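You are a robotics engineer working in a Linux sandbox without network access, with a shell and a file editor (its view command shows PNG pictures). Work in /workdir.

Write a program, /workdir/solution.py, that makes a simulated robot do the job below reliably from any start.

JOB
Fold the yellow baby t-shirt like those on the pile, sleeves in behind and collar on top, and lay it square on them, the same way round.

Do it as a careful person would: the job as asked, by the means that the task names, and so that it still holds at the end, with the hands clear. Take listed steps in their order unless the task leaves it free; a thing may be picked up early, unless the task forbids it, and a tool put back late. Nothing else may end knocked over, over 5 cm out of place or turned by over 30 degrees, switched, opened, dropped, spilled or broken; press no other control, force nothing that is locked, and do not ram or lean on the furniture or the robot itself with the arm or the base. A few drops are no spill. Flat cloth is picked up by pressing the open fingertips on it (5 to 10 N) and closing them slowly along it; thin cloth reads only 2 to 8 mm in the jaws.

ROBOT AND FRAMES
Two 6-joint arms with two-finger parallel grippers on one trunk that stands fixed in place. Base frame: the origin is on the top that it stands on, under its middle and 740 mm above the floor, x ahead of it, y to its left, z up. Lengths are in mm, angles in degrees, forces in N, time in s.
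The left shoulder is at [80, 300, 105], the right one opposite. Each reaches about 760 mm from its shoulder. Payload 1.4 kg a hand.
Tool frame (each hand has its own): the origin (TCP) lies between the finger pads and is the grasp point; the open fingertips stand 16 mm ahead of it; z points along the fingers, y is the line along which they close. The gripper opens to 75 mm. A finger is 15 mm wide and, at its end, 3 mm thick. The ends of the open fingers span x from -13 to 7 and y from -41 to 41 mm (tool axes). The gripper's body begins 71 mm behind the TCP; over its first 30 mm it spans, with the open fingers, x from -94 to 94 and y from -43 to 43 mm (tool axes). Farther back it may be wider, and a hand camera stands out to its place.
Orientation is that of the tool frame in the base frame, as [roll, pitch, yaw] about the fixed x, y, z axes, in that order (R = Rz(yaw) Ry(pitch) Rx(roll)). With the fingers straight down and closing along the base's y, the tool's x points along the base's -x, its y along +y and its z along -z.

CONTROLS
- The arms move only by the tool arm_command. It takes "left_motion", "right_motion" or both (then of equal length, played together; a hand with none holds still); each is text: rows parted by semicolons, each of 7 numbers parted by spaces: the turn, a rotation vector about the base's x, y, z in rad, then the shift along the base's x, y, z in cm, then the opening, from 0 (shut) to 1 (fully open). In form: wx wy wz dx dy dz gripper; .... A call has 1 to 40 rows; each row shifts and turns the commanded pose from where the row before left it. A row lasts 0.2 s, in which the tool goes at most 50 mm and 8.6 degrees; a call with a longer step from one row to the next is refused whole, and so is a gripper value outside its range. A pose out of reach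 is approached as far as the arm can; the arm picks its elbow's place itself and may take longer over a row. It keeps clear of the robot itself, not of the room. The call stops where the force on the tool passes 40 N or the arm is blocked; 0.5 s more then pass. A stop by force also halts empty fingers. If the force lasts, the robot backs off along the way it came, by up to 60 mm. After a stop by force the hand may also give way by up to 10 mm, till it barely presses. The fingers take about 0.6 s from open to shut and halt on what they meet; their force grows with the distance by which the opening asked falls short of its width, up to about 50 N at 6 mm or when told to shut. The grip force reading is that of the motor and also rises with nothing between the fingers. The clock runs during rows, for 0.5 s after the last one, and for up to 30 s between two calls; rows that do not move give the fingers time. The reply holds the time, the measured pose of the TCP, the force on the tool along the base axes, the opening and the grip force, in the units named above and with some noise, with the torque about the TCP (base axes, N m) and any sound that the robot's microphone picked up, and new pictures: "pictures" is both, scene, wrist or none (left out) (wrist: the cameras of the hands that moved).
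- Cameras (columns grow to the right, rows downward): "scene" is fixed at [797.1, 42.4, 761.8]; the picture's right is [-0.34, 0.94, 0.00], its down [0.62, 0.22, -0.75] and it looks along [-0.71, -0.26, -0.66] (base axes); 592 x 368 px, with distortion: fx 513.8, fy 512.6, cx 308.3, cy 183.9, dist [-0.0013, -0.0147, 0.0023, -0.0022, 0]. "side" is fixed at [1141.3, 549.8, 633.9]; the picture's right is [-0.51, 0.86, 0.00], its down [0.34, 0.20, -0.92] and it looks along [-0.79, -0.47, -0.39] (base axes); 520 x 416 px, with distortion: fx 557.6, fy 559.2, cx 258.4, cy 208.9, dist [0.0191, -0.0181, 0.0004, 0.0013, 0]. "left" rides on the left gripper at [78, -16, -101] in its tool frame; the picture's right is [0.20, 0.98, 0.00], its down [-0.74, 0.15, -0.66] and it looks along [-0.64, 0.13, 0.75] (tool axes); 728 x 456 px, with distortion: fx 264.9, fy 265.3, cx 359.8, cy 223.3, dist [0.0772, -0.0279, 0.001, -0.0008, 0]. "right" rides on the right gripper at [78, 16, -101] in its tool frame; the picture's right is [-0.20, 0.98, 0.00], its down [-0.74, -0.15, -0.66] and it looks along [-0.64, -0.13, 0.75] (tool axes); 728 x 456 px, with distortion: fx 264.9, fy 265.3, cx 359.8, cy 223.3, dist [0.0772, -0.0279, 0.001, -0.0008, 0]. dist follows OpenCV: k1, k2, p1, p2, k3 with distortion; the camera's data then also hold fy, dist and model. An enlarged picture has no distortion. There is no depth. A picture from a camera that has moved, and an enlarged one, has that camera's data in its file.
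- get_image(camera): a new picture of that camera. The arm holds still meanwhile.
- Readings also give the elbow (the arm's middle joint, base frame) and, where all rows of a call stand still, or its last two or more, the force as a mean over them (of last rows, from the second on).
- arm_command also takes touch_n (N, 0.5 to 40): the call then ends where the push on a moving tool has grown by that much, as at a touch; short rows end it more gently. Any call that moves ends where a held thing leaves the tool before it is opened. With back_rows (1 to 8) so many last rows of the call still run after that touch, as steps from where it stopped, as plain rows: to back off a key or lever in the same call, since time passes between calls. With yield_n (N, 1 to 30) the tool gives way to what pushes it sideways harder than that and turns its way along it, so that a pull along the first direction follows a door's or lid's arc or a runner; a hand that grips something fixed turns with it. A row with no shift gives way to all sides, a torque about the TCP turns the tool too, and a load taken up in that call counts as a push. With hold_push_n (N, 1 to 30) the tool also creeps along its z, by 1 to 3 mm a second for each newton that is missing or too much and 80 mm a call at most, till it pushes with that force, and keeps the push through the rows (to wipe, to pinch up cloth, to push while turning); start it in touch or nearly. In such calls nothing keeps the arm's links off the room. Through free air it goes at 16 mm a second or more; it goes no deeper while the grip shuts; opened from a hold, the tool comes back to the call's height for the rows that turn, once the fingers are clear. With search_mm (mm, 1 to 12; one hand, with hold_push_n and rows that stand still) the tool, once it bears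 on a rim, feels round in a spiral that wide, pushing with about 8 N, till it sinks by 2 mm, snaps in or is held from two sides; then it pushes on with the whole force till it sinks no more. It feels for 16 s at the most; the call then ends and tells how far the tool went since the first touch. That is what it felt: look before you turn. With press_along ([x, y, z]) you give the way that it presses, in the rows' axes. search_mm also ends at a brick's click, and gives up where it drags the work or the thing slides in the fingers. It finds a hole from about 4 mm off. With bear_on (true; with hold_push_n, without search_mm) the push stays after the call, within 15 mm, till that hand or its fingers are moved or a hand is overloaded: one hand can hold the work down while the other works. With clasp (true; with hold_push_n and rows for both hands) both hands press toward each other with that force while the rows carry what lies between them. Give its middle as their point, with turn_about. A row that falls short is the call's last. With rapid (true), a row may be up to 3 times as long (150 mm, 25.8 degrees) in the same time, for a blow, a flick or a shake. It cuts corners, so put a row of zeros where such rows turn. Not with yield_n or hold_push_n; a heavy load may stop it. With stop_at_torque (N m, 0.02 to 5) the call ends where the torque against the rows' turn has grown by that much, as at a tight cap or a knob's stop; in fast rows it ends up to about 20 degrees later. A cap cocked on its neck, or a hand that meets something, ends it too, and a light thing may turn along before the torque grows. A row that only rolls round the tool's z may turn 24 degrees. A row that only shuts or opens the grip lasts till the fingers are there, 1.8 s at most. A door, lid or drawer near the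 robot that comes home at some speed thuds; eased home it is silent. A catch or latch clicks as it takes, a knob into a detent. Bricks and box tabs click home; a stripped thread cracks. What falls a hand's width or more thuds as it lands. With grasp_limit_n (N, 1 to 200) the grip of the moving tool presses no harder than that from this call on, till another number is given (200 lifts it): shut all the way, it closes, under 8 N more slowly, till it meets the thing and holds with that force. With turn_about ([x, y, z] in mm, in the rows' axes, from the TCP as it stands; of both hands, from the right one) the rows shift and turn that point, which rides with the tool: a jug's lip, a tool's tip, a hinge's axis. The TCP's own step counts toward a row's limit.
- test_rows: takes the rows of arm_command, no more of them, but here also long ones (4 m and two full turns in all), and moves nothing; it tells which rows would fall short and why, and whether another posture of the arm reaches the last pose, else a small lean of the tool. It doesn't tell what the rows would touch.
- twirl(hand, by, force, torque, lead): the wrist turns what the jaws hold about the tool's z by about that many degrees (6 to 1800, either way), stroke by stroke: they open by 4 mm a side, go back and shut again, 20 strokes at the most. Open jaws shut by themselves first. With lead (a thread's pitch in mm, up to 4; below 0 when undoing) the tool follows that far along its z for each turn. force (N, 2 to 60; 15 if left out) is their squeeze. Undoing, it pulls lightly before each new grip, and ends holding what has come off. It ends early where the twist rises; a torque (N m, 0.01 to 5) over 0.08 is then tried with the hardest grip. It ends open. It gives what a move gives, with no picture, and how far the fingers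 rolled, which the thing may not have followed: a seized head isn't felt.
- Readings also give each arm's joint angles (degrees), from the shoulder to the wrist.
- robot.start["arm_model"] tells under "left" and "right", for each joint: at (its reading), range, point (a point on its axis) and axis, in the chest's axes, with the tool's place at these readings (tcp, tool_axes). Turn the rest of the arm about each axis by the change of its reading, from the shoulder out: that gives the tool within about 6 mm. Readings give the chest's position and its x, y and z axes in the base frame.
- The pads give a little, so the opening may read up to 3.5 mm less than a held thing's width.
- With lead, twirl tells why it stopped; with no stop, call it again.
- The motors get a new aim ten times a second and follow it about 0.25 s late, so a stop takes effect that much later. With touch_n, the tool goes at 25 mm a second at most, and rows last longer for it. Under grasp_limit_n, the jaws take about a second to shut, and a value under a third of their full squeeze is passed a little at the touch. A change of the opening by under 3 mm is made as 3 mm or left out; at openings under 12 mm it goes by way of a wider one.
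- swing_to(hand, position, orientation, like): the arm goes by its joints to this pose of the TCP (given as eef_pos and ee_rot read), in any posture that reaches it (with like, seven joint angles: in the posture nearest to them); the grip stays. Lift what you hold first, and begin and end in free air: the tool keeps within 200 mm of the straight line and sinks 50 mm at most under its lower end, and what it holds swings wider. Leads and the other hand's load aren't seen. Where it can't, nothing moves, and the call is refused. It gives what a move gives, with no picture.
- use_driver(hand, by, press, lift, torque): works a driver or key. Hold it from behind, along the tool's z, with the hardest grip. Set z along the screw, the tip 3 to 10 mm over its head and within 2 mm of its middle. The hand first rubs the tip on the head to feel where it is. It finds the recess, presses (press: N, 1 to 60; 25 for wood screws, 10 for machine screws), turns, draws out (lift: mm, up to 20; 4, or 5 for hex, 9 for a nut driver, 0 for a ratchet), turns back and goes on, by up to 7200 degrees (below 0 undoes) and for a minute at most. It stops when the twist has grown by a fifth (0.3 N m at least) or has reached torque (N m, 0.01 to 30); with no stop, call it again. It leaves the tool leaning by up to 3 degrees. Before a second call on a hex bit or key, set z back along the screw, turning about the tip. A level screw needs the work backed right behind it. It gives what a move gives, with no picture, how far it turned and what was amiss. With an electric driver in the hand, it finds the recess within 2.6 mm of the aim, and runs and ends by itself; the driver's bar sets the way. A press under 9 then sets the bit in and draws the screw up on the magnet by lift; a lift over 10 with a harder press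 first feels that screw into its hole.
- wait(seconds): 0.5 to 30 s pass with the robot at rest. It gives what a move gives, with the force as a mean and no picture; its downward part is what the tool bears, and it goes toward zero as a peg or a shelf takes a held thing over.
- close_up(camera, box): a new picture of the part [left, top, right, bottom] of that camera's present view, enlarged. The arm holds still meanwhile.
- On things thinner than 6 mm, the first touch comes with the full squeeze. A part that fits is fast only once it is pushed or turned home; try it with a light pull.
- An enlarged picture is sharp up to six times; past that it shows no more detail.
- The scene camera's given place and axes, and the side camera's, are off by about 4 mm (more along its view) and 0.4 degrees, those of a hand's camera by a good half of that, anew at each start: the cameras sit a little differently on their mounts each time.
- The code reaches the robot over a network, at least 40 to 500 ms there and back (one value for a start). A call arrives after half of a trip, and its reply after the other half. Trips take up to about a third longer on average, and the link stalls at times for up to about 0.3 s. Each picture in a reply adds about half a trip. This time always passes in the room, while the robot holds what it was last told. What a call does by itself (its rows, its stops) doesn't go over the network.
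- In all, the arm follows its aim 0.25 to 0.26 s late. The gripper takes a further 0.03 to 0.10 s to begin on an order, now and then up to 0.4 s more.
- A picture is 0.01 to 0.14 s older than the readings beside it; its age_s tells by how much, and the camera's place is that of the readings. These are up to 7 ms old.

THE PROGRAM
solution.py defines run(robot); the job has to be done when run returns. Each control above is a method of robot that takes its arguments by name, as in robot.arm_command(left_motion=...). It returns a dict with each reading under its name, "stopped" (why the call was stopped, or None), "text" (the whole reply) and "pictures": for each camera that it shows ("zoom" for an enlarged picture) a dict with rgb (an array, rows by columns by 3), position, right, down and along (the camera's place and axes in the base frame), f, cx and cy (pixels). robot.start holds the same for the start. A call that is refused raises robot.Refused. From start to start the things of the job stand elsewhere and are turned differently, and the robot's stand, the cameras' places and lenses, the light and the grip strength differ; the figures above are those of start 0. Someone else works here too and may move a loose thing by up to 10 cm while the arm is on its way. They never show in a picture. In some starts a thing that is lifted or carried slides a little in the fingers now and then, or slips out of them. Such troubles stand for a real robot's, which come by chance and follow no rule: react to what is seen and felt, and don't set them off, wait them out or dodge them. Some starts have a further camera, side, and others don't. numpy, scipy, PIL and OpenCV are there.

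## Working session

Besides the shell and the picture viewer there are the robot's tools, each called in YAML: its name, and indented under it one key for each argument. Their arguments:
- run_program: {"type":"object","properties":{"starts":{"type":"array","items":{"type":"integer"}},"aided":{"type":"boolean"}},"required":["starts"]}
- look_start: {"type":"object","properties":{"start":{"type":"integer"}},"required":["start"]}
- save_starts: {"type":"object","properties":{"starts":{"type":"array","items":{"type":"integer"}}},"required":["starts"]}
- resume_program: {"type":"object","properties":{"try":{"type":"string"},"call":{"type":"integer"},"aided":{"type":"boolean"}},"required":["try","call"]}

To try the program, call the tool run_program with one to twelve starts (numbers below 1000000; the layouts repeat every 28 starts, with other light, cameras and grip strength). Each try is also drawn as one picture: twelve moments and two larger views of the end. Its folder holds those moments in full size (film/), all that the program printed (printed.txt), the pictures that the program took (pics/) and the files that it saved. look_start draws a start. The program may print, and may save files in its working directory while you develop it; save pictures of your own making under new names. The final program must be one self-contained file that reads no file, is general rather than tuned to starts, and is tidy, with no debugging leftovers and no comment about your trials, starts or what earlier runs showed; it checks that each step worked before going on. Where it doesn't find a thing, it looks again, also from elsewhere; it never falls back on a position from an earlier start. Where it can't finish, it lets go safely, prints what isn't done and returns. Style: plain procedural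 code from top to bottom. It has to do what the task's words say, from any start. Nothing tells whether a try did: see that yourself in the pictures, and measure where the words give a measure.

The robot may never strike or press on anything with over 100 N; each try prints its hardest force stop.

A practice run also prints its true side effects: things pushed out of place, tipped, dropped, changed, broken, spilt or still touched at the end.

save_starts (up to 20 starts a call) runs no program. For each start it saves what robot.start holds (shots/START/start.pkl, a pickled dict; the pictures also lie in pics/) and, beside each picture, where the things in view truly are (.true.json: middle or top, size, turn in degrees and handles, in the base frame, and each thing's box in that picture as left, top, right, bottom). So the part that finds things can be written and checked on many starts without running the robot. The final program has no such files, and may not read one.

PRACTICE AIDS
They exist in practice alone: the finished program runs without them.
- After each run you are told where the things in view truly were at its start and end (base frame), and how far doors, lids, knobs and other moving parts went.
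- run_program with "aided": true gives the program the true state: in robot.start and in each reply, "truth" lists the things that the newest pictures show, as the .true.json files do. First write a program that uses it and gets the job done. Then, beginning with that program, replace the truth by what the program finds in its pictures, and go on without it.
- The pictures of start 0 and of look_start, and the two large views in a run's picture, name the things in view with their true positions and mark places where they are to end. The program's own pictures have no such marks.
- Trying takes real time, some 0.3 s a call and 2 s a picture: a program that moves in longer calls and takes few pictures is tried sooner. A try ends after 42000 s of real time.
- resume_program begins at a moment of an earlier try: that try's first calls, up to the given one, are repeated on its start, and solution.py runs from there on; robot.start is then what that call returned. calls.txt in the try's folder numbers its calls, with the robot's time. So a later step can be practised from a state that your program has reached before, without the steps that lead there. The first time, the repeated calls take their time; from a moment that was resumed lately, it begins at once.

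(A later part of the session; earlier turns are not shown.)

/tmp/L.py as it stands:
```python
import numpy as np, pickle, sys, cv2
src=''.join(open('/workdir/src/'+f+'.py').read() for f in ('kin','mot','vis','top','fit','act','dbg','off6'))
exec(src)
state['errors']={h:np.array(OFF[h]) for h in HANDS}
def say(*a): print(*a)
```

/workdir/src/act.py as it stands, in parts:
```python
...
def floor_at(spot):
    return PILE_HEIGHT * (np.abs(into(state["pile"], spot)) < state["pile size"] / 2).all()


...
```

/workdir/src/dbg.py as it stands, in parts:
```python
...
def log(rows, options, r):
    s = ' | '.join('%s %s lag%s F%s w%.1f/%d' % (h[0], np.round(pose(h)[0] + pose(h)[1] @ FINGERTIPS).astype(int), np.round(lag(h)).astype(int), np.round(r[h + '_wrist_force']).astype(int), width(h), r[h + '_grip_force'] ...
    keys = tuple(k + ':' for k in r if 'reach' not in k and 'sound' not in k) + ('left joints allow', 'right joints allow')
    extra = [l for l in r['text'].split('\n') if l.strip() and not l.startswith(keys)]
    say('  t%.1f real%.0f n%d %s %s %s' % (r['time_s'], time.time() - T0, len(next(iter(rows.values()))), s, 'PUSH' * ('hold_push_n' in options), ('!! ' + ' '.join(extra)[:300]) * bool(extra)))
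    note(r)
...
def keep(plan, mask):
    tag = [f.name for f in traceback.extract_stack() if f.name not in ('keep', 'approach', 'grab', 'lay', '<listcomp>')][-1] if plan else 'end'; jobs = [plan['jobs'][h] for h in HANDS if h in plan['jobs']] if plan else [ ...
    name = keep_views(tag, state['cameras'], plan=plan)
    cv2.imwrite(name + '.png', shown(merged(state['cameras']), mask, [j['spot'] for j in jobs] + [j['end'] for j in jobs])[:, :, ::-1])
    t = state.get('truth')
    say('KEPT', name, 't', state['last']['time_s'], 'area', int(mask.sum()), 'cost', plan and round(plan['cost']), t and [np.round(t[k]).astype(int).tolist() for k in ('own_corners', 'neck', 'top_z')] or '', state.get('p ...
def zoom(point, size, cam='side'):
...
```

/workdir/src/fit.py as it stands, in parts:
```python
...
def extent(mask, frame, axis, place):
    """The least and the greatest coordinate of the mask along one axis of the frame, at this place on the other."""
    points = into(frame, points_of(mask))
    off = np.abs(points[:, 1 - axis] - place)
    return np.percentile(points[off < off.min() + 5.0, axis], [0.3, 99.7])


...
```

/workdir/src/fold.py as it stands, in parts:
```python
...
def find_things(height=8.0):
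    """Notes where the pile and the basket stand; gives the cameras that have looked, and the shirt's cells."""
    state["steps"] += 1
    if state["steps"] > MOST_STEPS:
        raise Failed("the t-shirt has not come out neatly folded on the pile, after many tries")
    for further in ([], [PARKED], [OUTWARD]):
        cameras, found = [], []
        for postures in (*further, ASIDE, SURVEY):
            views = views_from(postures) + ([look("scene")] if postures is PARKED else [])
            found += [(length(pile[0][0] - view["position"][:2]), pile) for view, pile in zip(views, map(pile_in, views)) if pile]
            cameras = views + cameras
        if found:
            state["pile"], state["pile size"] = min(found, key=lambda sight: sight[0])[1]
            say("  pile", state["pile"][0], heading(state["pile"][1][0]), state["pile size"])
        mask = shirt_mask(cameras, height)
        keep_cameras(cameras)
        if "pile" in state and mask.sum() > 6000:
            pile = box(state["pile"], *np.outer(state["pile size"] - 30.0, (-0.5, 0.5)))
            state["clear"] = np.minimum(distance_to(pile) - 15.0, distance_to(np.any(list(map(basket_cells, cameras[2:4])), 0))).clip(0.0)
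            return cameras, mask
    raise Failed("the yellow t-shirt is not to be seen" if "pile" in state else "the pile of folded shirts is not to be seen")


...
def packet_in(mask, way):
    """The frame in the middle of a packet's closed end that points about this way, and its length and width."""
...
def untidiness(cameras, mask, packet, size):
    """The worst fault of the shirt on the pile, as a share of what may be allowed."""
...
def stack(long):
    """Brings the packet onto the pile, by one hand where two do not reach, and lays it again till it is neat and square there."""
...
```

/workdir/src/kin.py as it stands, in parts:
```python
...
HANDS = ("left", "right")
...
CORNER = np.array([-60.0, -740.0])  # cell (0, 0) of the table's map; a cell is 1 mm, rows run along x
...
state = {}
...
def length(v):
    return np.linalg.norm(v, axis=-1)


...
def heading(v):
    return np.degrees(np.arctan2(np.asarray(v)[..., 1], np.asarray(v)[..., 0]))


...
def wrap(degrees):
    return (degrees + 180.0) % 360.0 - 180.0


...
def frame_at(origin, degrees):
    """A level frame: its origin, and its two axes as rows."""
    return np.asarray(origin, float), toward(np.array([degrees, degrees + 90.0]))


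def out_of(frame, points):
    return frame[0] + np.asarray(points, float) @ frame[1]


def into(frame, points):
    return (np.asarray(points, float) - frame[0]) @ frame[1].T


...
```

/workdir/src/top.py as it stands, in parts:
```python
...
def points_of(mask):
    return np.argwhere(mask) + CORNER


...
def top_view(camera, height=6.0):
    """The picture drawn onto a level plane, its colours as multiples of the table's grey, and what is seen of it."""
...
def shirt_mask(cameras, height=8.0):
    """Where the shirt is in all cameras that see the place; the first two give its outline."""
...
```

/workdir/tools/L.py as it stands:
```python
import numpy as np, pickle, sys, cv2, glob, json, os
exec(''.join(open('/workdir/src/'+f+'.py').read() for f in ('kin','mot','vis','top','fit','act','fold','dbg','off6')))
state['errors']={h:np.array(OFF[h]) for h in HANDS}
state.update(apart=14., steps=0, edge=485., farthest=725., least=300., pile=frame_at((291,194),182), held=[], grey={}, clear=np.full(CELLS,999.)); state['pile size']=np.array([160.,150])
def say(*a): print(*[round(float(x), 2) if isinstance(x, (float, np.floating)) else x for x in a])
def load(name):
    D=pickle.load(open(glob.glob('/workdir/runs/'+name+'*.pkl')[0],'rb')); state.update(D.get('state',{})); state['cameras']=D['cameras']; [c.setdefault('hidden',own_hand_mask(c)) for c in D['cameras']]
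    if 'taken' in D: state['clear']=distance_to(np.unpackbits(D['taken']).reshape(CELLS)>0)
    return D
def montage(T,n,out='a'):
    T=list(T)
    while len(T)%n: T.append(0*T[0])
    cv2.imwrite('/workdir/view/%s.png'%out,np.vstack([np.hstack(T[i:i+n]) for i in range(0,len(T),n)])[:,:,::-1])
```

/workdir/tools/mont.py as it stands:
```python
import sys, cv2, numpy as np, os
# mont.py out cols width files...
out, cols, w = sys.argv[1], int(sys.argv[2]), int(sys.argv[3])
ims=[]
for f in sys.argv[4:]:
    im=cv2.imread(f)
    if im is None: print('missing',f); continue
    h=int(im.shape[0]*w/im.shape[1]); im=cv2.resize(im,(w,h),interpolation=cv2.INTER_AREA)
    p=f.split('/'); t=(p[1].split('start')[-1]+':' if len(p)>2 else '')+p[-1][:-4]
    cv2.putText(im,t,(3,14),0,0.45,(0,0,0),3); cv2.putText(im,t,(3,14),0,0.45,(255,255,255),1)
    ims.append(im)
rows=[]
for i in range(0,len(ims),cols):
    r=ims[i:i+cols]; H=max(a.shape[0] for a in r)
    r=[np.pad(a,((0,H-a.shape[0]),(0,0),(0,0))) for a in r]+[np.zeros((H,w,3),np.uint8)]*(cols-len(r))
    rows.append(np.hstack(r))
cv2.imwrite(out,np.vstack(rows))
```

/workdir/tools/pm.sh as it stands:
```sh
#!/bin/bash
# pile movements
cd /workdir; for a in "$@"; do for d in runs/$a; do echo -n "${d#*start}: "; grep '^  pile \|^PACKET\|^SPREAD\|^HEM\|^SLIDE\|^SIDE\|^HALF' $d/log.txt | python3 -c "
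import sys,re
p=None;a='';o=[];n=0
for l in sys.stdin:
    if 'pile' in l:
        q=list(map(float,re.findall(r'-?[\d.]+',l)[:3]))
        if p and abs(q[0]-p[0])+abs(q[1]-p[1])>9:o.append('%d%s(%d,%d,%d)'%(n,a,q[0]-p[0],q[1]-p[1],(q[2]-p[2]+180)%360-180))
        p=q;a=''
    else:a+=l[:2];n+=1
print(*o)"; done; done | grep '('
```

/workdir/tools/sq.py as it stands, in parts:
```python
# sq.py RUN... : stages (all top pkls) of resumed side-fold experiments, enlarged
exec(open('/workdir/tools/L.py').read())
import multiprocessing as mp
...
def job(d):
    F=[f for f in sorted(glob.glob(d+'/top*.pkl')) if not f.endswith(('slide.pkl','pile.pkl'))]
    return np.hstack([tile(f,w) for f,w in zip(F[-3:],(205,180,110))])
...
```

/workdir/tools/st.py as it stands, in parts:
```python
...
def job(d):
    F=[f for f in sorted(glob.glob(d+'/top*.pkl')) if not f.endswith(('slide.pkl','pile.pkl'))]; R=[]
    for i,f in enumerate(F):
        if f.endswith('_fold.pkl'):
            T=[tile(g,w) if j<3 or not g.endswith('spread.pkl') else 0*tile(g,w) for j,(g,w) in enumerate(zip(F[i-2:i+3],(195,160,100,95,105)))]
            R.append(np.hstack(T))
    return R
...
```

View /workdir/view/a.png

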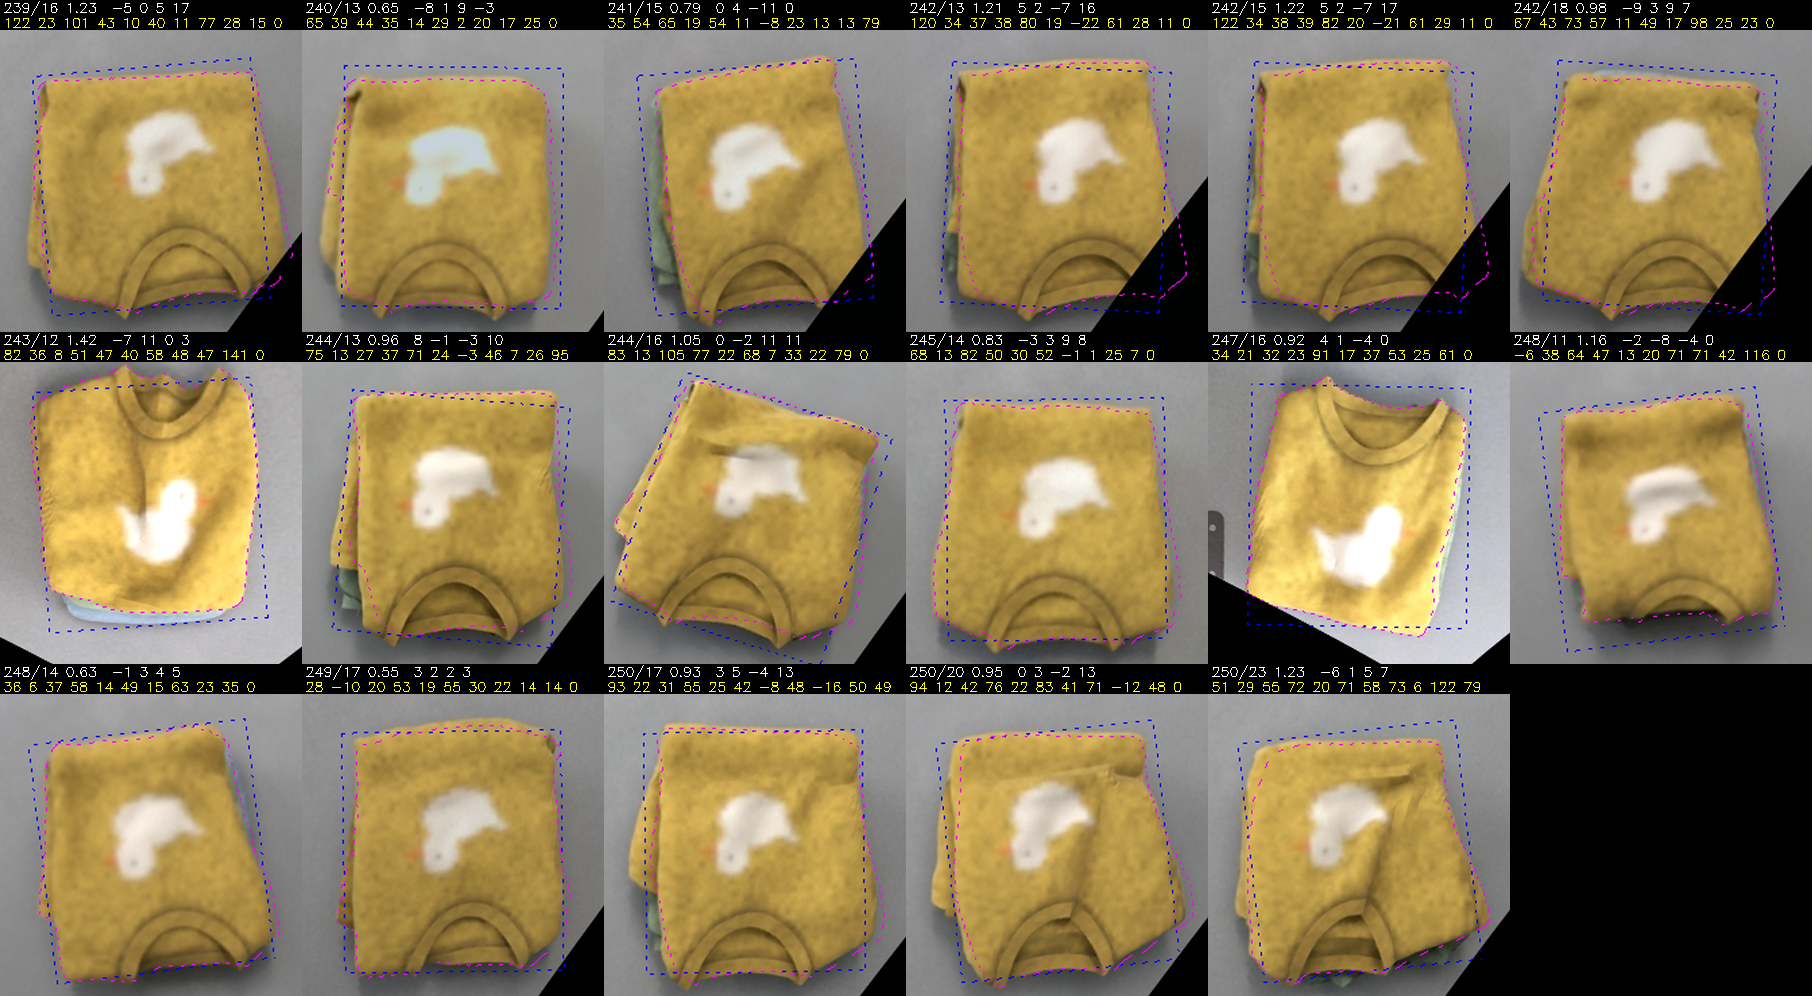

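```bash
cd /workdir; cat > tools/pk.py <<'EOF'
# packet stages with the true hem corners, cuffs and neck marked: strip, packet, flipped, on the pile
exec(open('/workdir/tools/L.py').read())
import multiprocessing as mp
K=float(os.environ.get('K',1.0))
def tile(f,z,w=108):
    D=load(f[14:-4]); m=shirt_mask(D['cameras'],z); mid=points_of(m).mean(0)
    c=min(D['cameras'],key=lambda c:length(c['position'][:2]-mid)+(m&~top_view(c,z)[1]).sum()/10)
    s=1.6 if z<13 else 1.; w=w/1.5 if z<13 else w
    U,V=np.meshgrid(s*np.arange(110,-110,-1./K),s*np.arange(w,-w,-1./K),indexing='ij'); P=(np.stack([U,V],-1)+mid-CORNER).astype(np.float32)
    im=cv2.remap(np.clip(top_view(c,z)[0]*140,0,255).astype(np.uint8),P[...,1],P[...,0],1)
    t=state.get('truth')
    for p,col in zip(t['own_corners']+[t['neck']] if t else [],[(255,0,0),(0,0,255),(0,255,255),(255,0,255),(0,255,0)]):
        cv2.circle(im,(int((w-(p[1]-mid[1])/s)*K),int((110-(p[0]-mid[0])/s)*K)),3,col,-1)
    cv2.putText(im,f.split('start')[1][:9].replace('top','')+' %d %d'%tuple(c['position'][:2]-mid),(3,10),0,0.4,(255,0,0),1); return im
def job(d):
    F=[f for f in sorted(glob.glob(d+'/top*.pkl')) if not f.endswith(('slide.pkl','pile.pkl'))]
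    return [np.hstack([tile(g,z) for g,z in zip(F[i:i+4],(12.,20.,20.,60.))]) for i,f in enumerate(F[:-3]) if f.endswith('_fold.pkl') and F[i+3].endswith('end.pkl')]
T=sum(mp.Pool(2).map(job,sorted(sum((glob.glob('/workdir/runs/'+a) for a in sys.argv[1:]),[]))),[])
for j in range(0,len(T),12): montage(T[j:j+12],2,'abcd'[j//12])
EOF
K=1.15 python3 tools/pk.py '076*'; python3 - <<'EOF'
import pickle,glob
print(pickle.load(open(glob.glob('/workdir/runs/076_start244/top13*.pkl')[0],'rb'))['state']['truth'])
EOF
```

```text
{'name': 'baby t-shirt', 'centre': [318.0, 162.0, 53.0], 'corners': [[388.0, 232.0, 61.0], [219.0, 227.0, 43.0], [236.0, 76.0, 42.0], [392.0, 87.0, 69.0]], 'top_z': 77.0, 'own_corners': [[257.0, 125.0, 50.0], [262.0, 208.0, 51.0], [296.0, 225.0, 51.0], [288.0, 170.0, 52.0]], 'lies_open': 0.31, 'neck': [218.0, 161.0, 42.0]}
```

View /workdir/view/a.png

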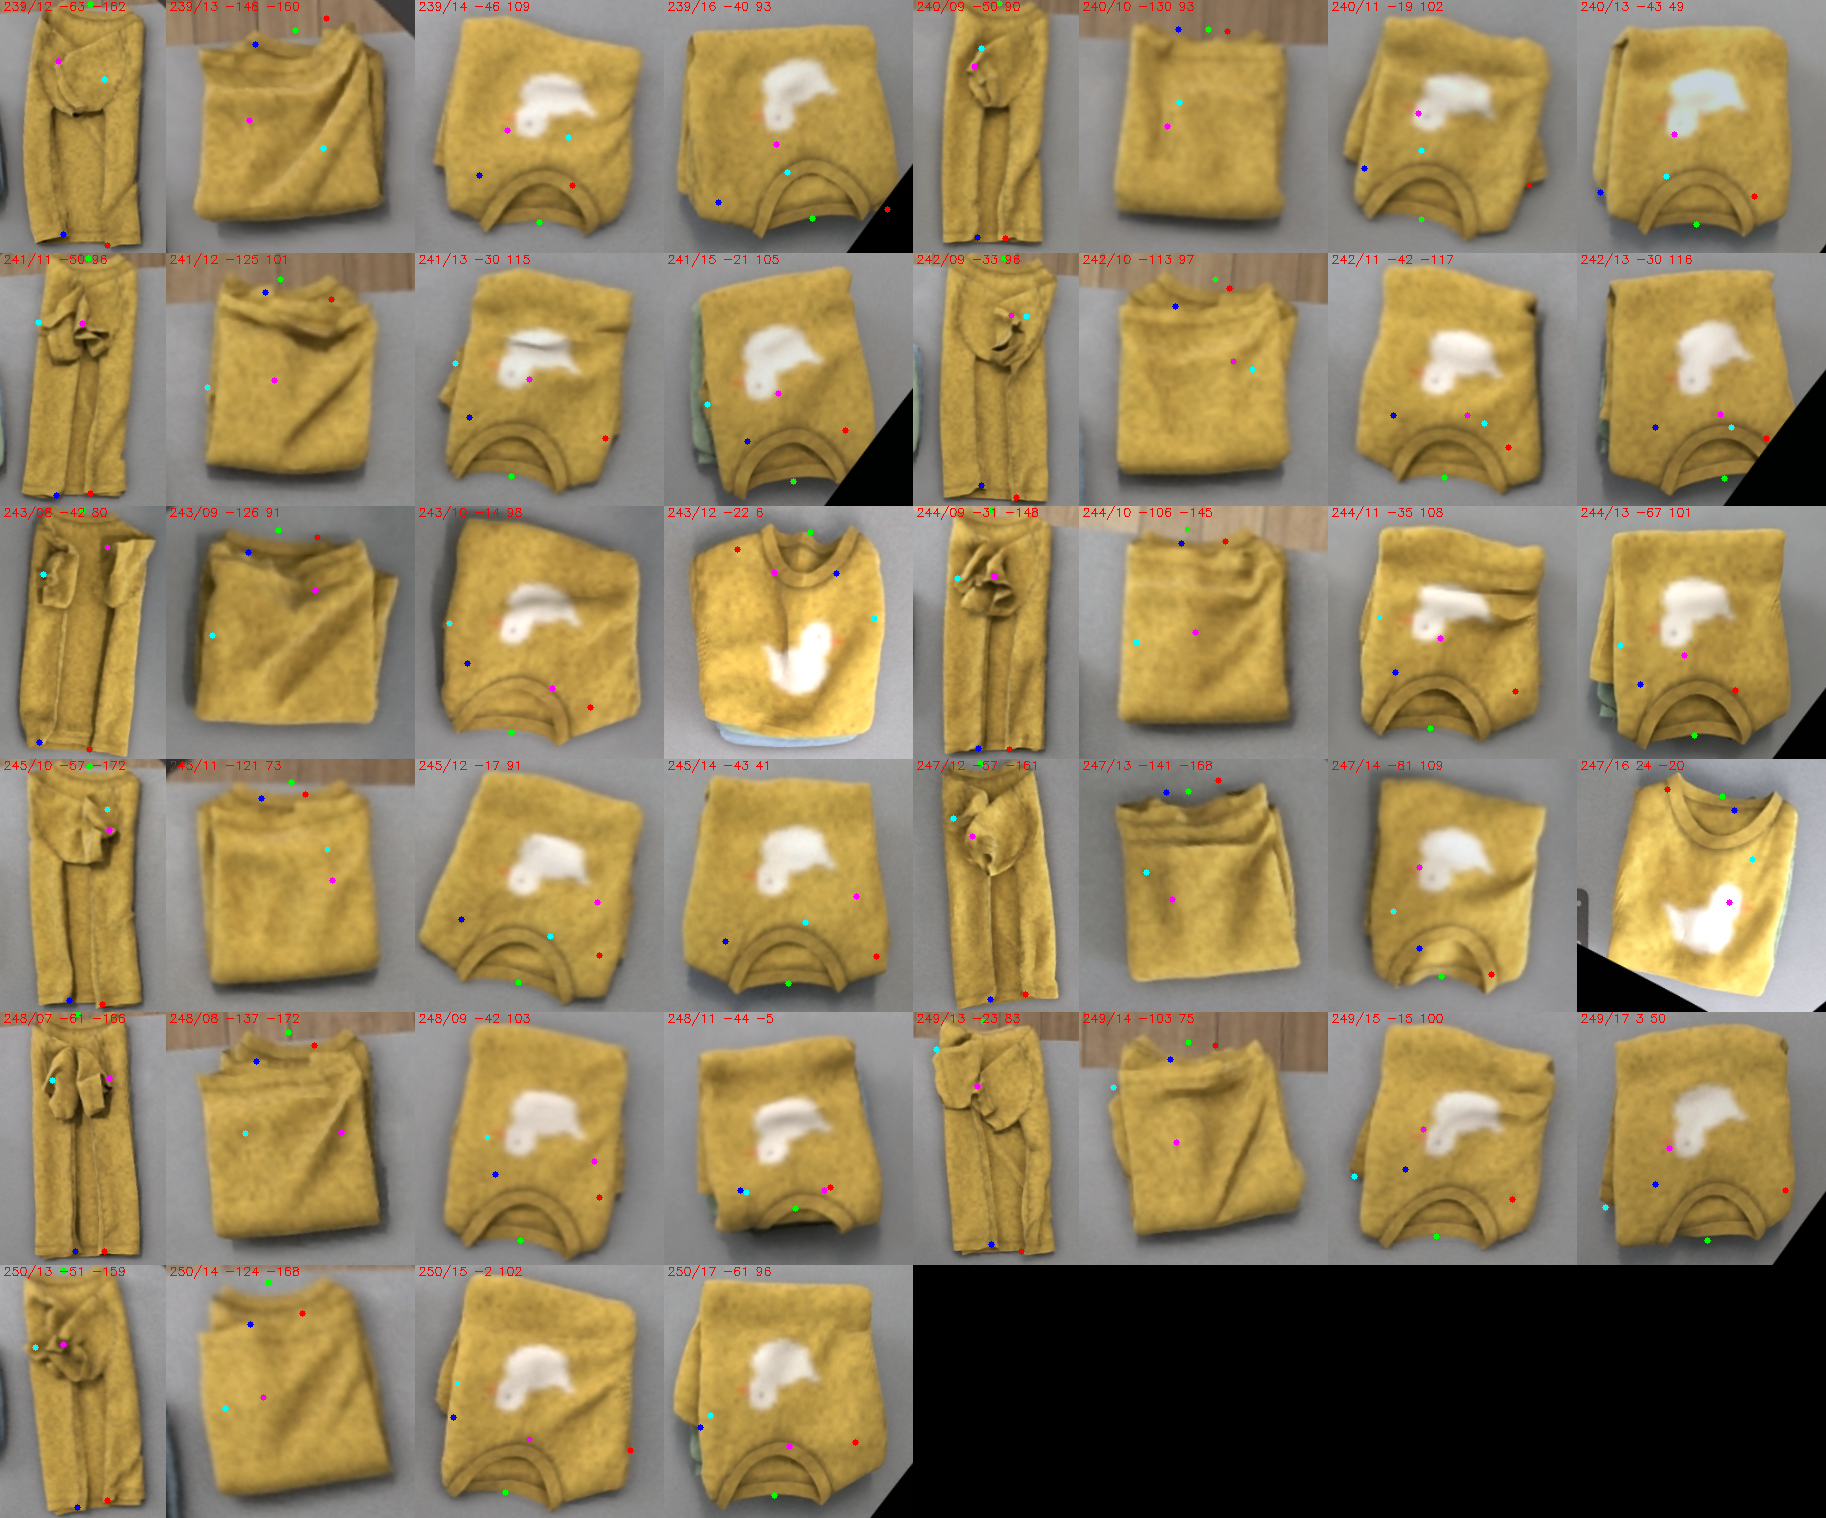

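```bash
cd /workdir; cat > /tmp/x.py <<'EOF'
exec(open('/workdir/tools/L.py').read())
import multiprocessing as mp, re
def nums(s): return [float(x) for x in re.findall(r'-?\d+\.?\d*',s)]
def job(d):
    F=[f for f in sorted(glob.glob(d+'/top*.pkl')) if not f.endswith(('slide.pkl','pile.pkl'))]; L=open(d+'/log.txt').read().split('\n'); out=[]
    for i,f in enumerate(F[:-3]):
        if not(f.endswith('_fold.pkl') and F[i+3].endswith('end.pkl')): continue
        D=load(f[14:-4]); P=D['plan']; J=P['jobs']; fr=frame_at((J['left']['spot']+J['right']['spot'])/2,heading(J['left']['inward']))
        k=[j for j,l in enumerate(L) if l.startswith('KEPT '+os.path.basename(f)[:-4])][0]
        M=[]
        for l in L[k:]:
            if l.startswith('  held'): break
            if l.startswith('  t') and '|' in l: M.append(l)
        pos=lambda m,h: np.array(nums(re.search(r' %s \[([^\]]*)\]'%h[0],m).group(1)))[:2]
        kp=[j for j,m in enumerate(M) if 'PUSH' in m][-1]; row=[]
        for h in HANDS:
            ax=P['routes'][h][1]
            row+=[*(into(fr,pos(M[kp],h))-into(fr,J[h]['spot'])),*(into(fr,pos(M[-2],h))-into(fr,J[h]['end'])),(heading(ax[2][:,1])-heading(fr[1][0])+90)%180-90,(heading(ax[-5][:,1])-heading(fr[1][0])+90)%180-90]
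        row+=[into(fr,(J['left']['end']+J['right']['end'])/2)[1]-into(fr,D['state']['truth']['neck'][:2])[1]]
        for n,g in enumerate(F[i+1:i+4]):
            D=load(g[14:-4]); t=state['truth']; m=shirt_mask(D['cameras'],(20,20,58)[n]); C=np.array(t['own_corners'])[:2,:2]
            pk,size=packet_in(m,heading(np.array(t['neck'][:2])-points_of(m).mean(0)))
            mid=out_of(pk,(20,extent(m,pk,1,20.).mean())); f2=frame_at(mid,heading(t['neck'][:2]-mid)); C=into(f2,C)*[1,-1 if n else 1]
            row+=[C[:,1].mean(),C[1,0]-C[0,0],size[1]]
        out.append((d[-3:],np.array(row)))
    return out
T=sum(mp.Pool(2).map(job,sorted(glob.glob('/workdir/runs/07[126]*'))),[])
print('L: pinch du dv, end du dv, yaw0 yaw1 | R same | endmid-neck | (hem v, hem skew, width) x3')
for n,r in T: print(n,*['%4d'%v for v in r])
A=np.array([r for _,r in T]); print('avg',*['%4d'%v for v in A.mean(0).round()]); print('std',*['%4d'%v for v in A.std(0).round()])
EOF
python3 /tmp/x.py
```

```text
L: pinch du dv, end du dv, yaw0 yaw1 | R same | endmid-neck | (hem v, hem skew, width) x3
161   -3  -12    2   -3   -4  -24   -5    8    2    2   11   17    2    0    5  140   25  -11  153   27  -11  176
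162   -5   -7    1    0   -2  -14   -5    7    2    0   19   27   -4    0    7  134   -1  -14  143    0    0  154
166   -8   -5    0    0   -1  -14   -5    5    6    5   19   26   -2    5    6  141  -36   10  160  -26    2  162
167   -7    4    4    0  -13  -24   -5    6    3    1    9    5    0  -10    4  127  -34   20  156   -2    9  151
171   -1  -10    3   -3    3  -33   -7    2    2    1   15   10   10    5  -12  155   15   -7  164    5  -13  166
175   -3  -10    0   -2   -7  -16   -9    1    0    1   20   29  -11   -6    7  141    6    1  157  -20   13  158
180    0  -14    4    0   -1  -35   -3    8   -1    6   29   21   14   10   -8  144   17  -21  157   22  -31  177
187   -3  -10    1    0   -8  -30   -5    6    3    1   14   19   -2   -4   -7  140  -11    1  139  -24   -2  148
196    2  -17    0   -3    0  -31    1   18    1    3  -30   12    2   -4   -1  142   14   -6  157    6   -7  157
201   -5   -8    4    0    0  -20   -6    2    1    0   22   29   11   12    0  166    8  -14  178   18  -18  187
203   -2   -8    1    0   -7  -33   -3    4    2    0   14   19    2   -9   -8  142  -15    0  150  -26    4  157
206   -4  -11    2   -2    0  -17   -6    5    0    1   23   34   -2   -7   14  158   -6    6  162  -10    4  165
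208   -1   -8    2    0    0  -14   -7    1    0   -2   26   35   -3  -13   -8  147  -12    0  165   -2   12  173
210    3  -12    3    1  -11  -28    3    7    2    0   14   20   -2    0  -10  141   -1  -10  147  -21    6  149
215    0   -8    6    0  -14  -34    0   11    2    0   15   21    9    0  -13  140    3    1  150  -14    4  148
219    3  -10    2   -1   -8  -31    0    8    1    0   17   20    4   -2   -1  174  -15  -11  176  -25  -13  164
231   -3  -10    0    0  -15  -32   -1    5    3    0   13   21    1   -3   -3  145  -18   -5  158  -19    2  156
239    0  -14    0   -1    5  -22   -2    7    0    2   20   34    6    3  -25  155   13   -4  159    6  -32  183
240   -4   -8    2   -1   -6  -17   -9    4    1    2   19   28   -4    4    0  139  -12   21  160   17    0  164
241   -3   -8    1   -1   -4  -17   -7    4    3    0   20   27   -9  -15    7  135  -12    9  144   -7    0  142
242    0  -12    1    1   -5  -32   -4    4    4   -1   22   23   12   10  -19  148   -2  -19  153    4  -26  160
243   -1  -11    0    0   -7  -18   -4    7    2    1   17   29  -14   -3  -10  163   -7  -17  168  -17  -10  165
244   -1  -11    2    1   -6  -17   -6    4    1   -1   22   28  -10  -12    1  141  -13    2  150    6   -3  158
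245   -6   -8    1    0   -6  -28   -5    7    0    4   15   20   12    6   -2  142   -1   -2  163  -10  -13  178
247   -3   -9    0   -2    0  -10   -9   -1    1    0   18   24   -6   -4   -4  140  -11  -15  135  -17   -6  143
248    0  -12    0    2   -3  -17   -5    6    0   -1   26   30    0    3  -11  140  -15   -6  143    6   -6  155
249    0  -12    1    0   -5  -36   -6    5   -2    3   26   21   -1   -2   -5  146  -11   -9  156  -12   -7  166
250   -8   -4    2   -1   -9  -17   -6    2    1   -1   15   28   -8    0   -1  144  -19    7  159    0   -4  166
avg   -3  -10    2   -1   -5  -24   -5    6    2    1   17   24    0   -1   -4  146   -6   -3  156   -5   -5  162
std    3    4    2    2    5    8    3    4    2    2   10    7    8    7    9   10   15   11   10   15   12   11
```

```bash
cd /workdir; python3 - <<'EOF'
import json,glob
f=sorted(glob.glob('/workdir/shots/*/pics/*scene*.true.json'))[0]
for t in json.load(open(f)) if isinstance(json.load(open(f)),list) else json.load(open(f)).values(): print(t)
EOF
cat > tools/tr.py <<'EOF'
# measured against true extents on the pile
exec(open('/workdir/tools/L.py').read())
import multiprocessing as mp
keep=zoom=lambda *a:None
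def job(f):
    global say
    D=load(f[14:-4]); m=shirt_mask(D['cameras'],58.); mid=points_of(m).mean(0)
    if not floor_at(mid) or 1 not in D['state'].get('piles',{}): return
    packet,size=packet_in(m,heading(state['pile'][1][0])); out=[]
    say=lambda *a: out.extend(a)
    u=untidiness(D['cameras'],m,packet,size); t=state['truth']; x,y,a=state['piles'][1]; T=frame_at((x,y),a+90)
    P=into(T,np.array(t['corners']+t['own_corners']+[t['neck']])[:,:2]); b=np.array([-P.min(0),P.max(0)])-(89,81.5)
    P=into((out_of(state['pile'],(5,0)),state['pile'][1]),np.array(t['corners']+t['own_corners']+[t['neck']])[:,:2]); b2=np.array([-P.min(0),P.max(0)])-(88,80)
    return f.split('start')[1][:-8],np.r_[out[1],b.T.ravel(),b2.T.ravel()-out[1],into(T,state['pile'][0]),wrap(heading(state['pile'][1][0])-a-90),into(T,t['centre'][:2]),into(T,t['neck'][:2]),t['top_z'],u*100]
R=[r for r in mp.Pool(2).map(job,sorted(sum((glob.glob('/workdir/runs/'+a+'/top*end.pkl') for a in sys.argv[1:]),[]))) if r]
print('          measured beyond     | true beyond         | mask error          | pile frame err | centre | neck | top fault')
fm=lambda r:' '.join(('| ' if i in(4,8,12,15,17,19) else '')+'%4d'%round(v) for i,v in enumerate(r))
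for n,r in R: print(n,fm(r))
A=np.array([r for _,r in R]); print('median   ',fm(np.median(A,0))); print('std      ',fm(A.std(0)))
EOF
python3 tools/tr.py '076*' '072*'
```

```text
0.0
[{'name': 'baby t-shirt', 'centre': [244.0, -260.0, 28.0], 'corners': [[237.0, -159.0, 2.0], [136.0, -314.0, 2.0], [283.0, -335.0, 29.0], [295.0, -165.0, 24.0]], 'top_z': 88.0, 'own_corners': [[265.0, -237.0, 1.0], [231.0, -218.0, 1.0], [189.0, -289.0, 1.0], [299.0, -176.0, 24.0]], 'lies_open': 0.25, 'neck': [310.0, -307.0, 8.0], 'box': [209, 223, 308, 301]}, {'name': 'folded baby t-shirt', 'centre': [265.0, 149.0, 30.0], 'size': [163.0, 178.0, 20.0], 'yaw': 90.0, 'tilt': 0, 'foot_top_z': [20.0, 40.0], 'box': [432, 290, 533, 378]}, {'name': 'folded baby t-shirt', 'centre': [269.0, 146.0, 10.0], 'size': [163.0, 178.0, 20.0], 'yaw': 87.0, 'tilt': 0, 'foot_top_z': [-2.0, 22.0], 'box': [425, 304, 448, 378]}]
          measured beyond     | true beyond         | mask error          | pile frame err | centre | neck | top fault
196/top15   -4    3   -6   13 |  -12    3  -10   11 |   -5   -1   -2   -1 |   -3    0    0 |   -6    0 |   90   17 |   78   93
196/top18   -5    2   -6   19 |  -10    5  -11   21 |   -2    2   -4    3 |   -3    0    0 |   -3    4 |   86   21 |   77  136
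196/top21  -12    7    4   15 |  -15    0    8   15 |    0   -8    6    1 |   -3    0    0 |    2   -3 |   88   16 |   75  108
201/top12   -3    2   17   12 |   -8   -1   16   14 |   -2   -4    3    2 |   -2    2    0 |   -4   -2 |   88   15 |   73  133
203/top14   11   -9    7   -7 |    1   -9   -2  -14 |    1   -4    2   -1 |    1    2   10 |  -13   -4 |   80    0 |   77  123
206/top13    5   -3   13   -5 |   -7    7   14   -6 |  -10    9    2   -1 |   -3    0    1 |  -14   -3 |   90  -11 |   87  169
206/top16   -7    4    6    3 |  -13    8    9    4 |   -2    4    4    3 |   -3    0    0 |    1   -4 |   96  -10 |   87  143
206/top19   -3    1   10    0 |   -9    6   15    0 |   -3    5    6    2 |   -3    0    0 |   -4   -6 |   94  -11 |   90  201
208/top13    9   -2   -5   17 |   -7    1   -6   10 |  -11    1   -1   -4 |   -2   -3    0 |  -10    3 |   90    1 |   81  125
208/top16  -10    2   26   38 |  -14   -8   23   29 |    2  -12    3   -9 |   -4   -1    3 |    5   -5 |   81  -33 |   81  309
210/top14   -4   -1  -26   15 |   -2    2  -12   -6 |    4    3    2   -7 |   -4  -12    0 |   -7    7 |   91    6 |   82  116
215/top13   15    0   21   -7 |   13   -4  -13   20 |    5    1    7    1 |   -5   33    6 |  -12   26 |   81    2 |   75  151
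219/top14    0    1   -2   11 |  -12   -1    4   -1 |   -9    1   -1    2 |   -5  -10    2 |   -3   -2 |   88   -9 |   76  124
231/top16   20   -2   18  -11 |    8   -2  -21   18 |    4    0    2    2 |    2   40    8 |  -10   24 |   80    3 |   77  155
239/top16   -5   -1    5   17 |  -10   -2    0    2 |   -1   -3   -4  -12 |   -2   -1    0 |   -4    1 |   87   18 |   71  123
240/top13   -9    2    9   -4 |  -17    3   10  -10 |   -5    0    2   -4 |   -2   -1    0 |   -2  -10 |   92   -7 |   78   65
241/top15    1    5  -12    1 |    2    9  -15   -1 |    3    3   -3    0 |   -3    0    1 |   -7    1 |   92    5 |   75   79
242/top13    6    2   -7   17 |    4    2   -4   17 |    3   -3    3    3 |   -1   -1    0 |   -8    5 |   87   32 |   72  121
242/top15    6    2   -7   17 |    4    2   -4   17 |    3   -3    3    3 |   -1   -1    0 |   -8    5 |   87   32 |   72  122
242/top18  -10    4    9    7 |   -7   -3   10   10 |    0   -3    4    3 |   -6   -4    4 |   -2   -6 |   86   20 |   72   98
243/top12   -8   12    0    3 |  -21   10   -9   10 |   -3   -3   -7   -1 |   -5   -1    7 |    5   -1 |   99  -13 |   78  142
244/top13    8   -2   -3   11 |    7   -1   -5   11 |    0    1   -1    1 |   -5    0    0 |  -16    0 |   84    9 |   77   96
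244/top16    1   -3   12   11 |   -4   -5   17   -9 |   -3   -4  -11   -2 |   -2  -11   -5 |  -10  -18 |   84  -13 |   78  105
245/top14   -3    3   10    9 |   -5    4   10    7 |    2   -1    5   -4 |   -3    2    1 |   -3    3 |   93    2 |   73   83
247/top16    5    2   -5    0 |    3  -10  -12   -7 |    5   -8   -1    2 |   -4   -2    5 |  -10    1 |   78   -9 |   76   92
248/top11   -2   -9   -4   -1 |   -9   -7  -11  -10 |   -3    2   -4   -8 |   -3   -1    1 |   -6   -1 |   60    4 |   84  116
248/top14   -1    4    4    5 |   -8    3   -2    5 |   -2   -2   -4    0 |   -3   -1    1 |   -4   -5 |   92   10 |   81   63
249/top17    4    2    3    3 |   -8    7   -2    3 |   -8    2   -1   -2 |   -3    1    1 |   -9   -3 |   91    9 |   80   55
250/top17    3    5   -5   13 |    5   17  -11   13 |    3   13   -5    3 |   -4    0   -1 |  -11    1 |   93   -8 |   76   93
250/top20    0    4   -3   13 |    8   -3   -5    9 |    3    0   -5    3 |   -9   -3   -2 |  -12   -6 |   85  -21 |   75   95
250/top23   -6    1    6    7 |   22  -22    5   -1 |    6    0  -10    5 |  -21   -4   -7 |  -21  -14 |   67  -41 |   74  123
median      -1    2    4    9 |   -7    1   -2    7 |    0    0   -1    1 |   -3   -1    0 |   -7   -1 |   88    2 |   77  121
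std          7    4   10   10 |   10    7   11   10 |    5    5    5    4 |    4   10    3 |    6    9 |    8   17 |    5   46
```

```bash
cd /workdir; cat > /tmp/x.py <<'EOF'
exec(open('/workdir/tools/L.py').read())
import multiprocessing as mp, re
def nums(s): return [float(x) for x in re.findall(r'-?\d+\.?\d*',s)]
keep=zoom=say=lambda *a:None
def job(f):
    D=load(f[14:-4]); P=D['plan']; d=os.path.dirname(f)
    if len(P['jobs'])<2: return
    L=open(d+'/log.txt').read().split('\n'); k=[j for j,l in enumerate(L) if l.startswith('KEPT '+os.path.basename(f)[:-4])][0]; M=[]
    for l in L[k:]:
        if l.startswith(('  held','MOVED')): break
        if l.startswith('  t') and '|' in l: M.append(l)
    pos=lambda m,h: np.array(nums(re.search(r' %s \[([^\]]*)\]'%h[0],m).group(1)))
    if len(M)<5: return
    kp=[j for j,m in enumerate(M) if 'PUSH' in m][-1]
    S=np.array([j['spot'] for j in sorted(P['jobs'].values(),key=lambda j:j['number'])]); m=shirt_mask(D['cameras'],18.+floor_at(S[0]))
    fr=frame_at(S.mean(0),heading(S[1]-S[0])-90); pk,size=packet_in(m,heading(fr[1][0])); neck=into(fr,state['truth']['neck'][:2])
    e=np.percentile(into(fr,points_of(m)),[.2,99.8],axis=0)
    pin=[into(fr,pos(M[kp],h)[:2]) for h in HANDS]
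    G=[g for g in sorted(glob.glob(d+'/top*.pkl')) if g>f]
    if len(G)<2 or not G[1].endswith('end.pkl'): return
    H=load(G[0][14:-4]); pile=state['pile']; hv=[pos(M[kp+2],h) for h in HANDS]; hang=into(pile,state['truth']['neck'][:2])[1]-into(pile,np.mean(hv,0)[:2])[1]
    sw=[pos(M[-3],h) for h in HANDS]
    D=load(G[1][14:-4]); m=shirt_mask(D['cameras'],58.); pk2,size2=packet_in(m,heading(state['pile'][1][0])); e2=np.percentile(into(pile,points_of(m)),[.2,99.8],axis=0)
    return f[23:-10],np.array([floor_at(S[0]),e[:,1].mean(),wrap(heading(pk[1][0])-heading(fr[1][0])),neck[1],pin[0][0]-pin[1][0],hv[0][2]-hv[1][2],hang,sw[0][2]-sw[1][2],into(pile,np.mean(sw,0)[:2])[1],
       e2[:,1].mean(),wrap(heading(pk2[1][0])-heading(pile[1][0])),into(pile,state['truth']['neck'][:2])[1],extent(m,pile,1,-55.).mean()])
T=[t for t in mp.Pool(2).map(job,sorted(glob.glob('/workdir/runs/07[126]*/top*stack.pkl'))) if t]
N='floor premid preturn preneck pinchdu hoverdz hangneck swingdz swingv mid turn neck closedv'.split(); print(' '*9,*['%7s'%n[:7] for n in N])
for n,r in T: print(n,*['%7d'%round(v) for v in r])
A=np.array([r for _,r in T if r[0]==0]); print('mean     ',*['%7.1f'%v for v in A.mean(0)]); print('std      ',*['%7.1f'%v for v in A.std(0)])
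C=np.corrcoef(A[:,1:].T)
for k in (-4,-3,-2): print('corr %-12s'%N[k],*['%7.2f'%v for v in C[k]])
EOF
python3 /tmp/x.py
```

```text
            floor  premid preturn preneck pinchdu hoverdz hangnec swingdz  swingv     mid    turn    neck closedv
161/top11       0       0      -3      -1      -1       2      14       2     240      -4       2       5       3
162/top11       0       0       3      14      -2       0      -3       0     206       4       0      -4       6
166/top09       0      -2      -3      -2      -5       0     -13       0     193       3      -1      -9      -1
167/top08       0       1       1      11       3       2       1       2     289       2      -1      -5       2
171/top09       0       1      -2      -4      -3       2      13       2     214       6       0       7       3
175/top10       0      -1      -1       8      -1       6     -11       6     526      -4      -5     -27       4
180/top10       0      -2      -2     -11      -4      -1      22      -1     197       9       4      27       7
187/top11       0      -2      -3      -2      -4       4      -3       4     499      -7     -10     -33       1
196/top13       0       2       6      12       0      -3      12      -3       7       9       8      17       0
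196/top16      40       7       6      11      -3       3      14       3       2      12       8      21       6
196/top19      40       1       3       6      -7      -1      14      -1       2       6       4      16       4
201/top10       0      -3       7      18      -4      -5       9      -5       3      -2       5      14      -1
206/top11       0      -7       4      -7       0       1     -12       1       6      -9       3     -12       0
206/top14      40     -14       0     -22      -7      -1     -12      -1       3      -2       6      -9      -2
206/top17      40      -7       2     -18      -2       4     -28       4       7      -5       6     -10       1
208/top11       0      12       4       0      -4       0     -13       0       4      11       3       3       7
208/top14      40       0       0     -11      -9      -8     -37      -2     -13      -7     -13     -53     -35
239/top14       0       6       5      23       0      -5      22      -5       1       6      -1      19       5
240/top11       0       4       2      -6       2      -2      -4      -2       3      -6       2      -7      -5
241/top13       0       3       3      -6      -4      -3     -11      -3       4       6       6       4       1
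242/top11       0      12       4      21      -2      -4      -2      -4       2      12       9      33      -1
242/top16      40       3       2      15      -8      -7      27      -6      -8      -8       0      10      -4
244/top11       0       8       6       1       1      -1     -11      -1       3       7       8       9       0
244/top14      40       1       3      -5     -12     -13     -35      -8     -26     -26     -10     -34     -14
245/top12       0      -1       0       2       8       0      -1       0       1       0      -3      -1      -1
248/top09       0       6       3       5       0      -9       2      -9       1       2      -1       3       3
248/top12      40       1       0       3      -1      -5      -5      -5       0       0       2      10      -3
249/top15       0       5       7       9       0      -4       5      -4       4       0       2       6       3
250/top15       0       9       7      -6      -4       2      -9       2       1       9       3      -7       5
250/top18      40       9       6      -3       3      -1      18       2       3      13       8      -5      -1
250/top21      40      14       8      -4       1      -2     -14      -2      -2       1       2     -27       0
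mean          0.0     2.5     2.2     3.8    -1.1    -0.9     0.3    -0.9   114.4     2.6     1.6     2.1     2.0
std           0.0     4.8     3.5     9.7     2.9     3.4    10.9     3.4   162.7     6.1     4.4    15.4     3.0
corr mid             0.65    0.31    0.18   -0.26   -0.28    0.13   -0.28   -0.36    1.00    0.55    0.66    0.38
corr turn            0.37    0.57    0.07   -0.11   -0.44    0.05   -0.44   -0.67    0.55    1.00    0.73   -0.15
corr neck            0.41    0.36    0.34   -0.03   -0.65    0.57   -0.65   -0.60    0.66    0.73    1.00    0.06
```

```bash
cd /workdir; tools/pm.sh '076*' '072_start196' '072_start206' '072_start208'| cut -c1-420; awk '/KEPT top14_stack/{f=1} f{print} f&&/^PACKET/{exit}' runs/076_start244/log.txt | cut -c1-200
```

```text
242: 13PAPA(-15,6,-4)
243: 10PA(-19,12,-4) 12PASP(22,-12,-3)
244: 12PA(-16,17,-15) 14PASP(-1,-12,4)
247: 14PA(-13,1,6) 16PASP(15,-1,-12)
250: 16PA(-19,-1,5) 17PA(-12,-4,4) 19PASP(-6,-4,1)
208: 12PA(-21,12,-7)
KEPT top14_stack t 365.0 area 26301 cost 120 [[[257, 125, 50], [262, 208, 51], [296, 225, 51], [288, 170, 52]], [218, 161, 42], 77] {1: [302, 163, 85], 0: [305, 160, 83]}
  t371.7 real2947 n15 l [390 207 143] lag[ 0 -2 -2] F[ 0 -1  2] w56.3/0 | r [392 116 144] lag[-1 -4 -1] F[-4 -4 -2] w56.2/0  
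  gone [3 3] 470 470
  t373.4 real2949 n2 l [386 207  91] lag[ 4 -1 -1] F[1 0 1] w56.3/0 | r [393 113  92] lag[-2  0 -2] F[-5 -5 -3] w56.2/0  
  t374.6 real2956 n2 l [389 204  48] lag[ 4  0 -2] F[-2  0  1] w56.3/0 | r [383 103  43] lag[5 9 3] F[4 3 4] w56.3/0  
  t377.9 real3028 n10 l [381 199  43] lag[-12   6  -5] F[4 1 8] w7.0/22 | r [370 106  32] lag[-5  2 -5] F[4 1 4] w6.7/22 PUSH 
  t381.2 real3089 n13 l [545 191 235] lag[2 5 0] F[-5  0 -4] w6.8/21 | r [537  88 236] lag[2 1 1] F[6 5 3] w6.5/22  
  pile now [291. 183.] 162.41 {1: [286, 173, 77], 0: [293, 170, 77]}
  t384.8 real3148 n5 l [532 156 232] lag[0 6 2] F[ 1 -2 -1] w6.8/20 | r [502  63 245] lag[-2 -2 -8] F[-3 -1 -4] w6.5/22  
  t386.5 real3182 n4 l [254 243 123] lag[1 7 1] F[-1 -1  2] w6.7/21 | r [224 145 131] lag[-2  3 -2] F[1 5 1] w6.3/21  
  t388.3 real3215 n5 l [356 216  66] lag[-1  4  0] F[-3  0 -2] w6.7/21 | r [330 116  76] lag[-8  1 -5] F[-5 -1 -1] w6.3/20  
  t390.3 real3248 n5 l [387 206 117] lag[0 3 4] F[ 0  0 -2] w36.4/0 | r [359 107 137] lag[-3 -1 -3] F[0 1 1] w36.2/0  
  held True
  t394.9 real3255 n19 l [303 305 370] lag[-2  0  1] F[ 0 -1 -3] w0.0/42 | r [ 211 -568  331] lag[-1  2 -3] F[ 0 -1  3] w0.0/43  
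  t399.5 real3262 n17 l [346  16 434] lag[1 0 2] F[0 0 3] w0.0/42 | r [ 365 -160  384] lag[0 2 2] F[ 1 -1  2] w0.0/42  
PACKET [372. 160.] 164.94 [173. 182.] 0.86
```

```bash
cd /workdir; grep 'SPREAD\|HEM\|span\|flat?\|EDGE' runs/076_start246/log.txt | sed 's/array//g; s/  */ /g' | cut -c1-150; python3 tools/mont.py view/a.png 5 370 runs/076_start246/top*.png
```

```text
EDGE [np.float64(495.0), np.float64(514.0)]
SPREAD [(([ 260., -299.]), 74)] 0 True 430.0
SPREAD [(([ 303., -216.]), 91)] 0 True 430.0
SPREAD [(([ 363., -321.]), 104), (([330., 16.]), 63)] 338 True 430.0
 span 385
SPREAD [(([367., -52.]), 102), (([ 192., -315.]), 103)] 316 True 430.0
 span 322
SPREAD [(([366., 4.]), 91), (([ 145., -237.]), 98)] 327 True 430.0
 span 355
SPREAD [(([ 322., -156.]), 100), (([188., 59.]), 59)] 254 True 430.0
 span 292
 flat? [260. 81.] -76 widths [239. 243. 242. 245.] short [28. 56. 52. 66. 30.] sleeves [143. 150.]
SPREAD [(([ 435., -165.]), 93), (([143., 51.]), 97)] 363 True 430.0
 span 396
SPREAD [(([ 370., -111.]), 95), (([ 174., -321.]), 111)] 287 True 430.0
 span 290
 flat? [276. 54.] -94 widths [214. 206. 199. 195.] short [-6. 14. -1. 24. 18.] sleeves [163. 108.]
HEM [275. 54.] -93 direct 166
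 span 179
HEM [172. -81.] 1 up turn 172
 span 201
 flat? [307. 23.] -91 widths [221. 224. 222. 219.] short [ 29. 35. 4. 2. -20.] sleeves [144. 151.]
HEM [306. 23.] -95 direct 174
 span 186
 flat? [180. -94.] 0 widths [210. 224. 229. 230.] short [-0. -0. -0. -0. -0.] sleeves [159. 192.]
SPREAD [(([487., 27.]), 139), (([ 178., -197.]), 98)] 382 True 430.0
 span 395
SPREAD [(([ 397., -194.]), 89), (([155., 69.]), 93)] 357 True 430.0
 span 366
HEM [ 418. -122.] -175 up direct 196
 span 213
SPREAD [(([ 493., -124.]), 145), (([ 182., -228.]), 105)] 328 True 430.0
 span 331
SPREAD [(([ 377., -189.]), 105), (([164., 75.]), 117)] 339 True 430.0
 span 371
HEM [319. -96.] -166 up direct 221
 span 227
SPREAD [(([ 488., -163.]), 79), (([180., 29.]), 104)] 363 True 430.0
 span 393
```

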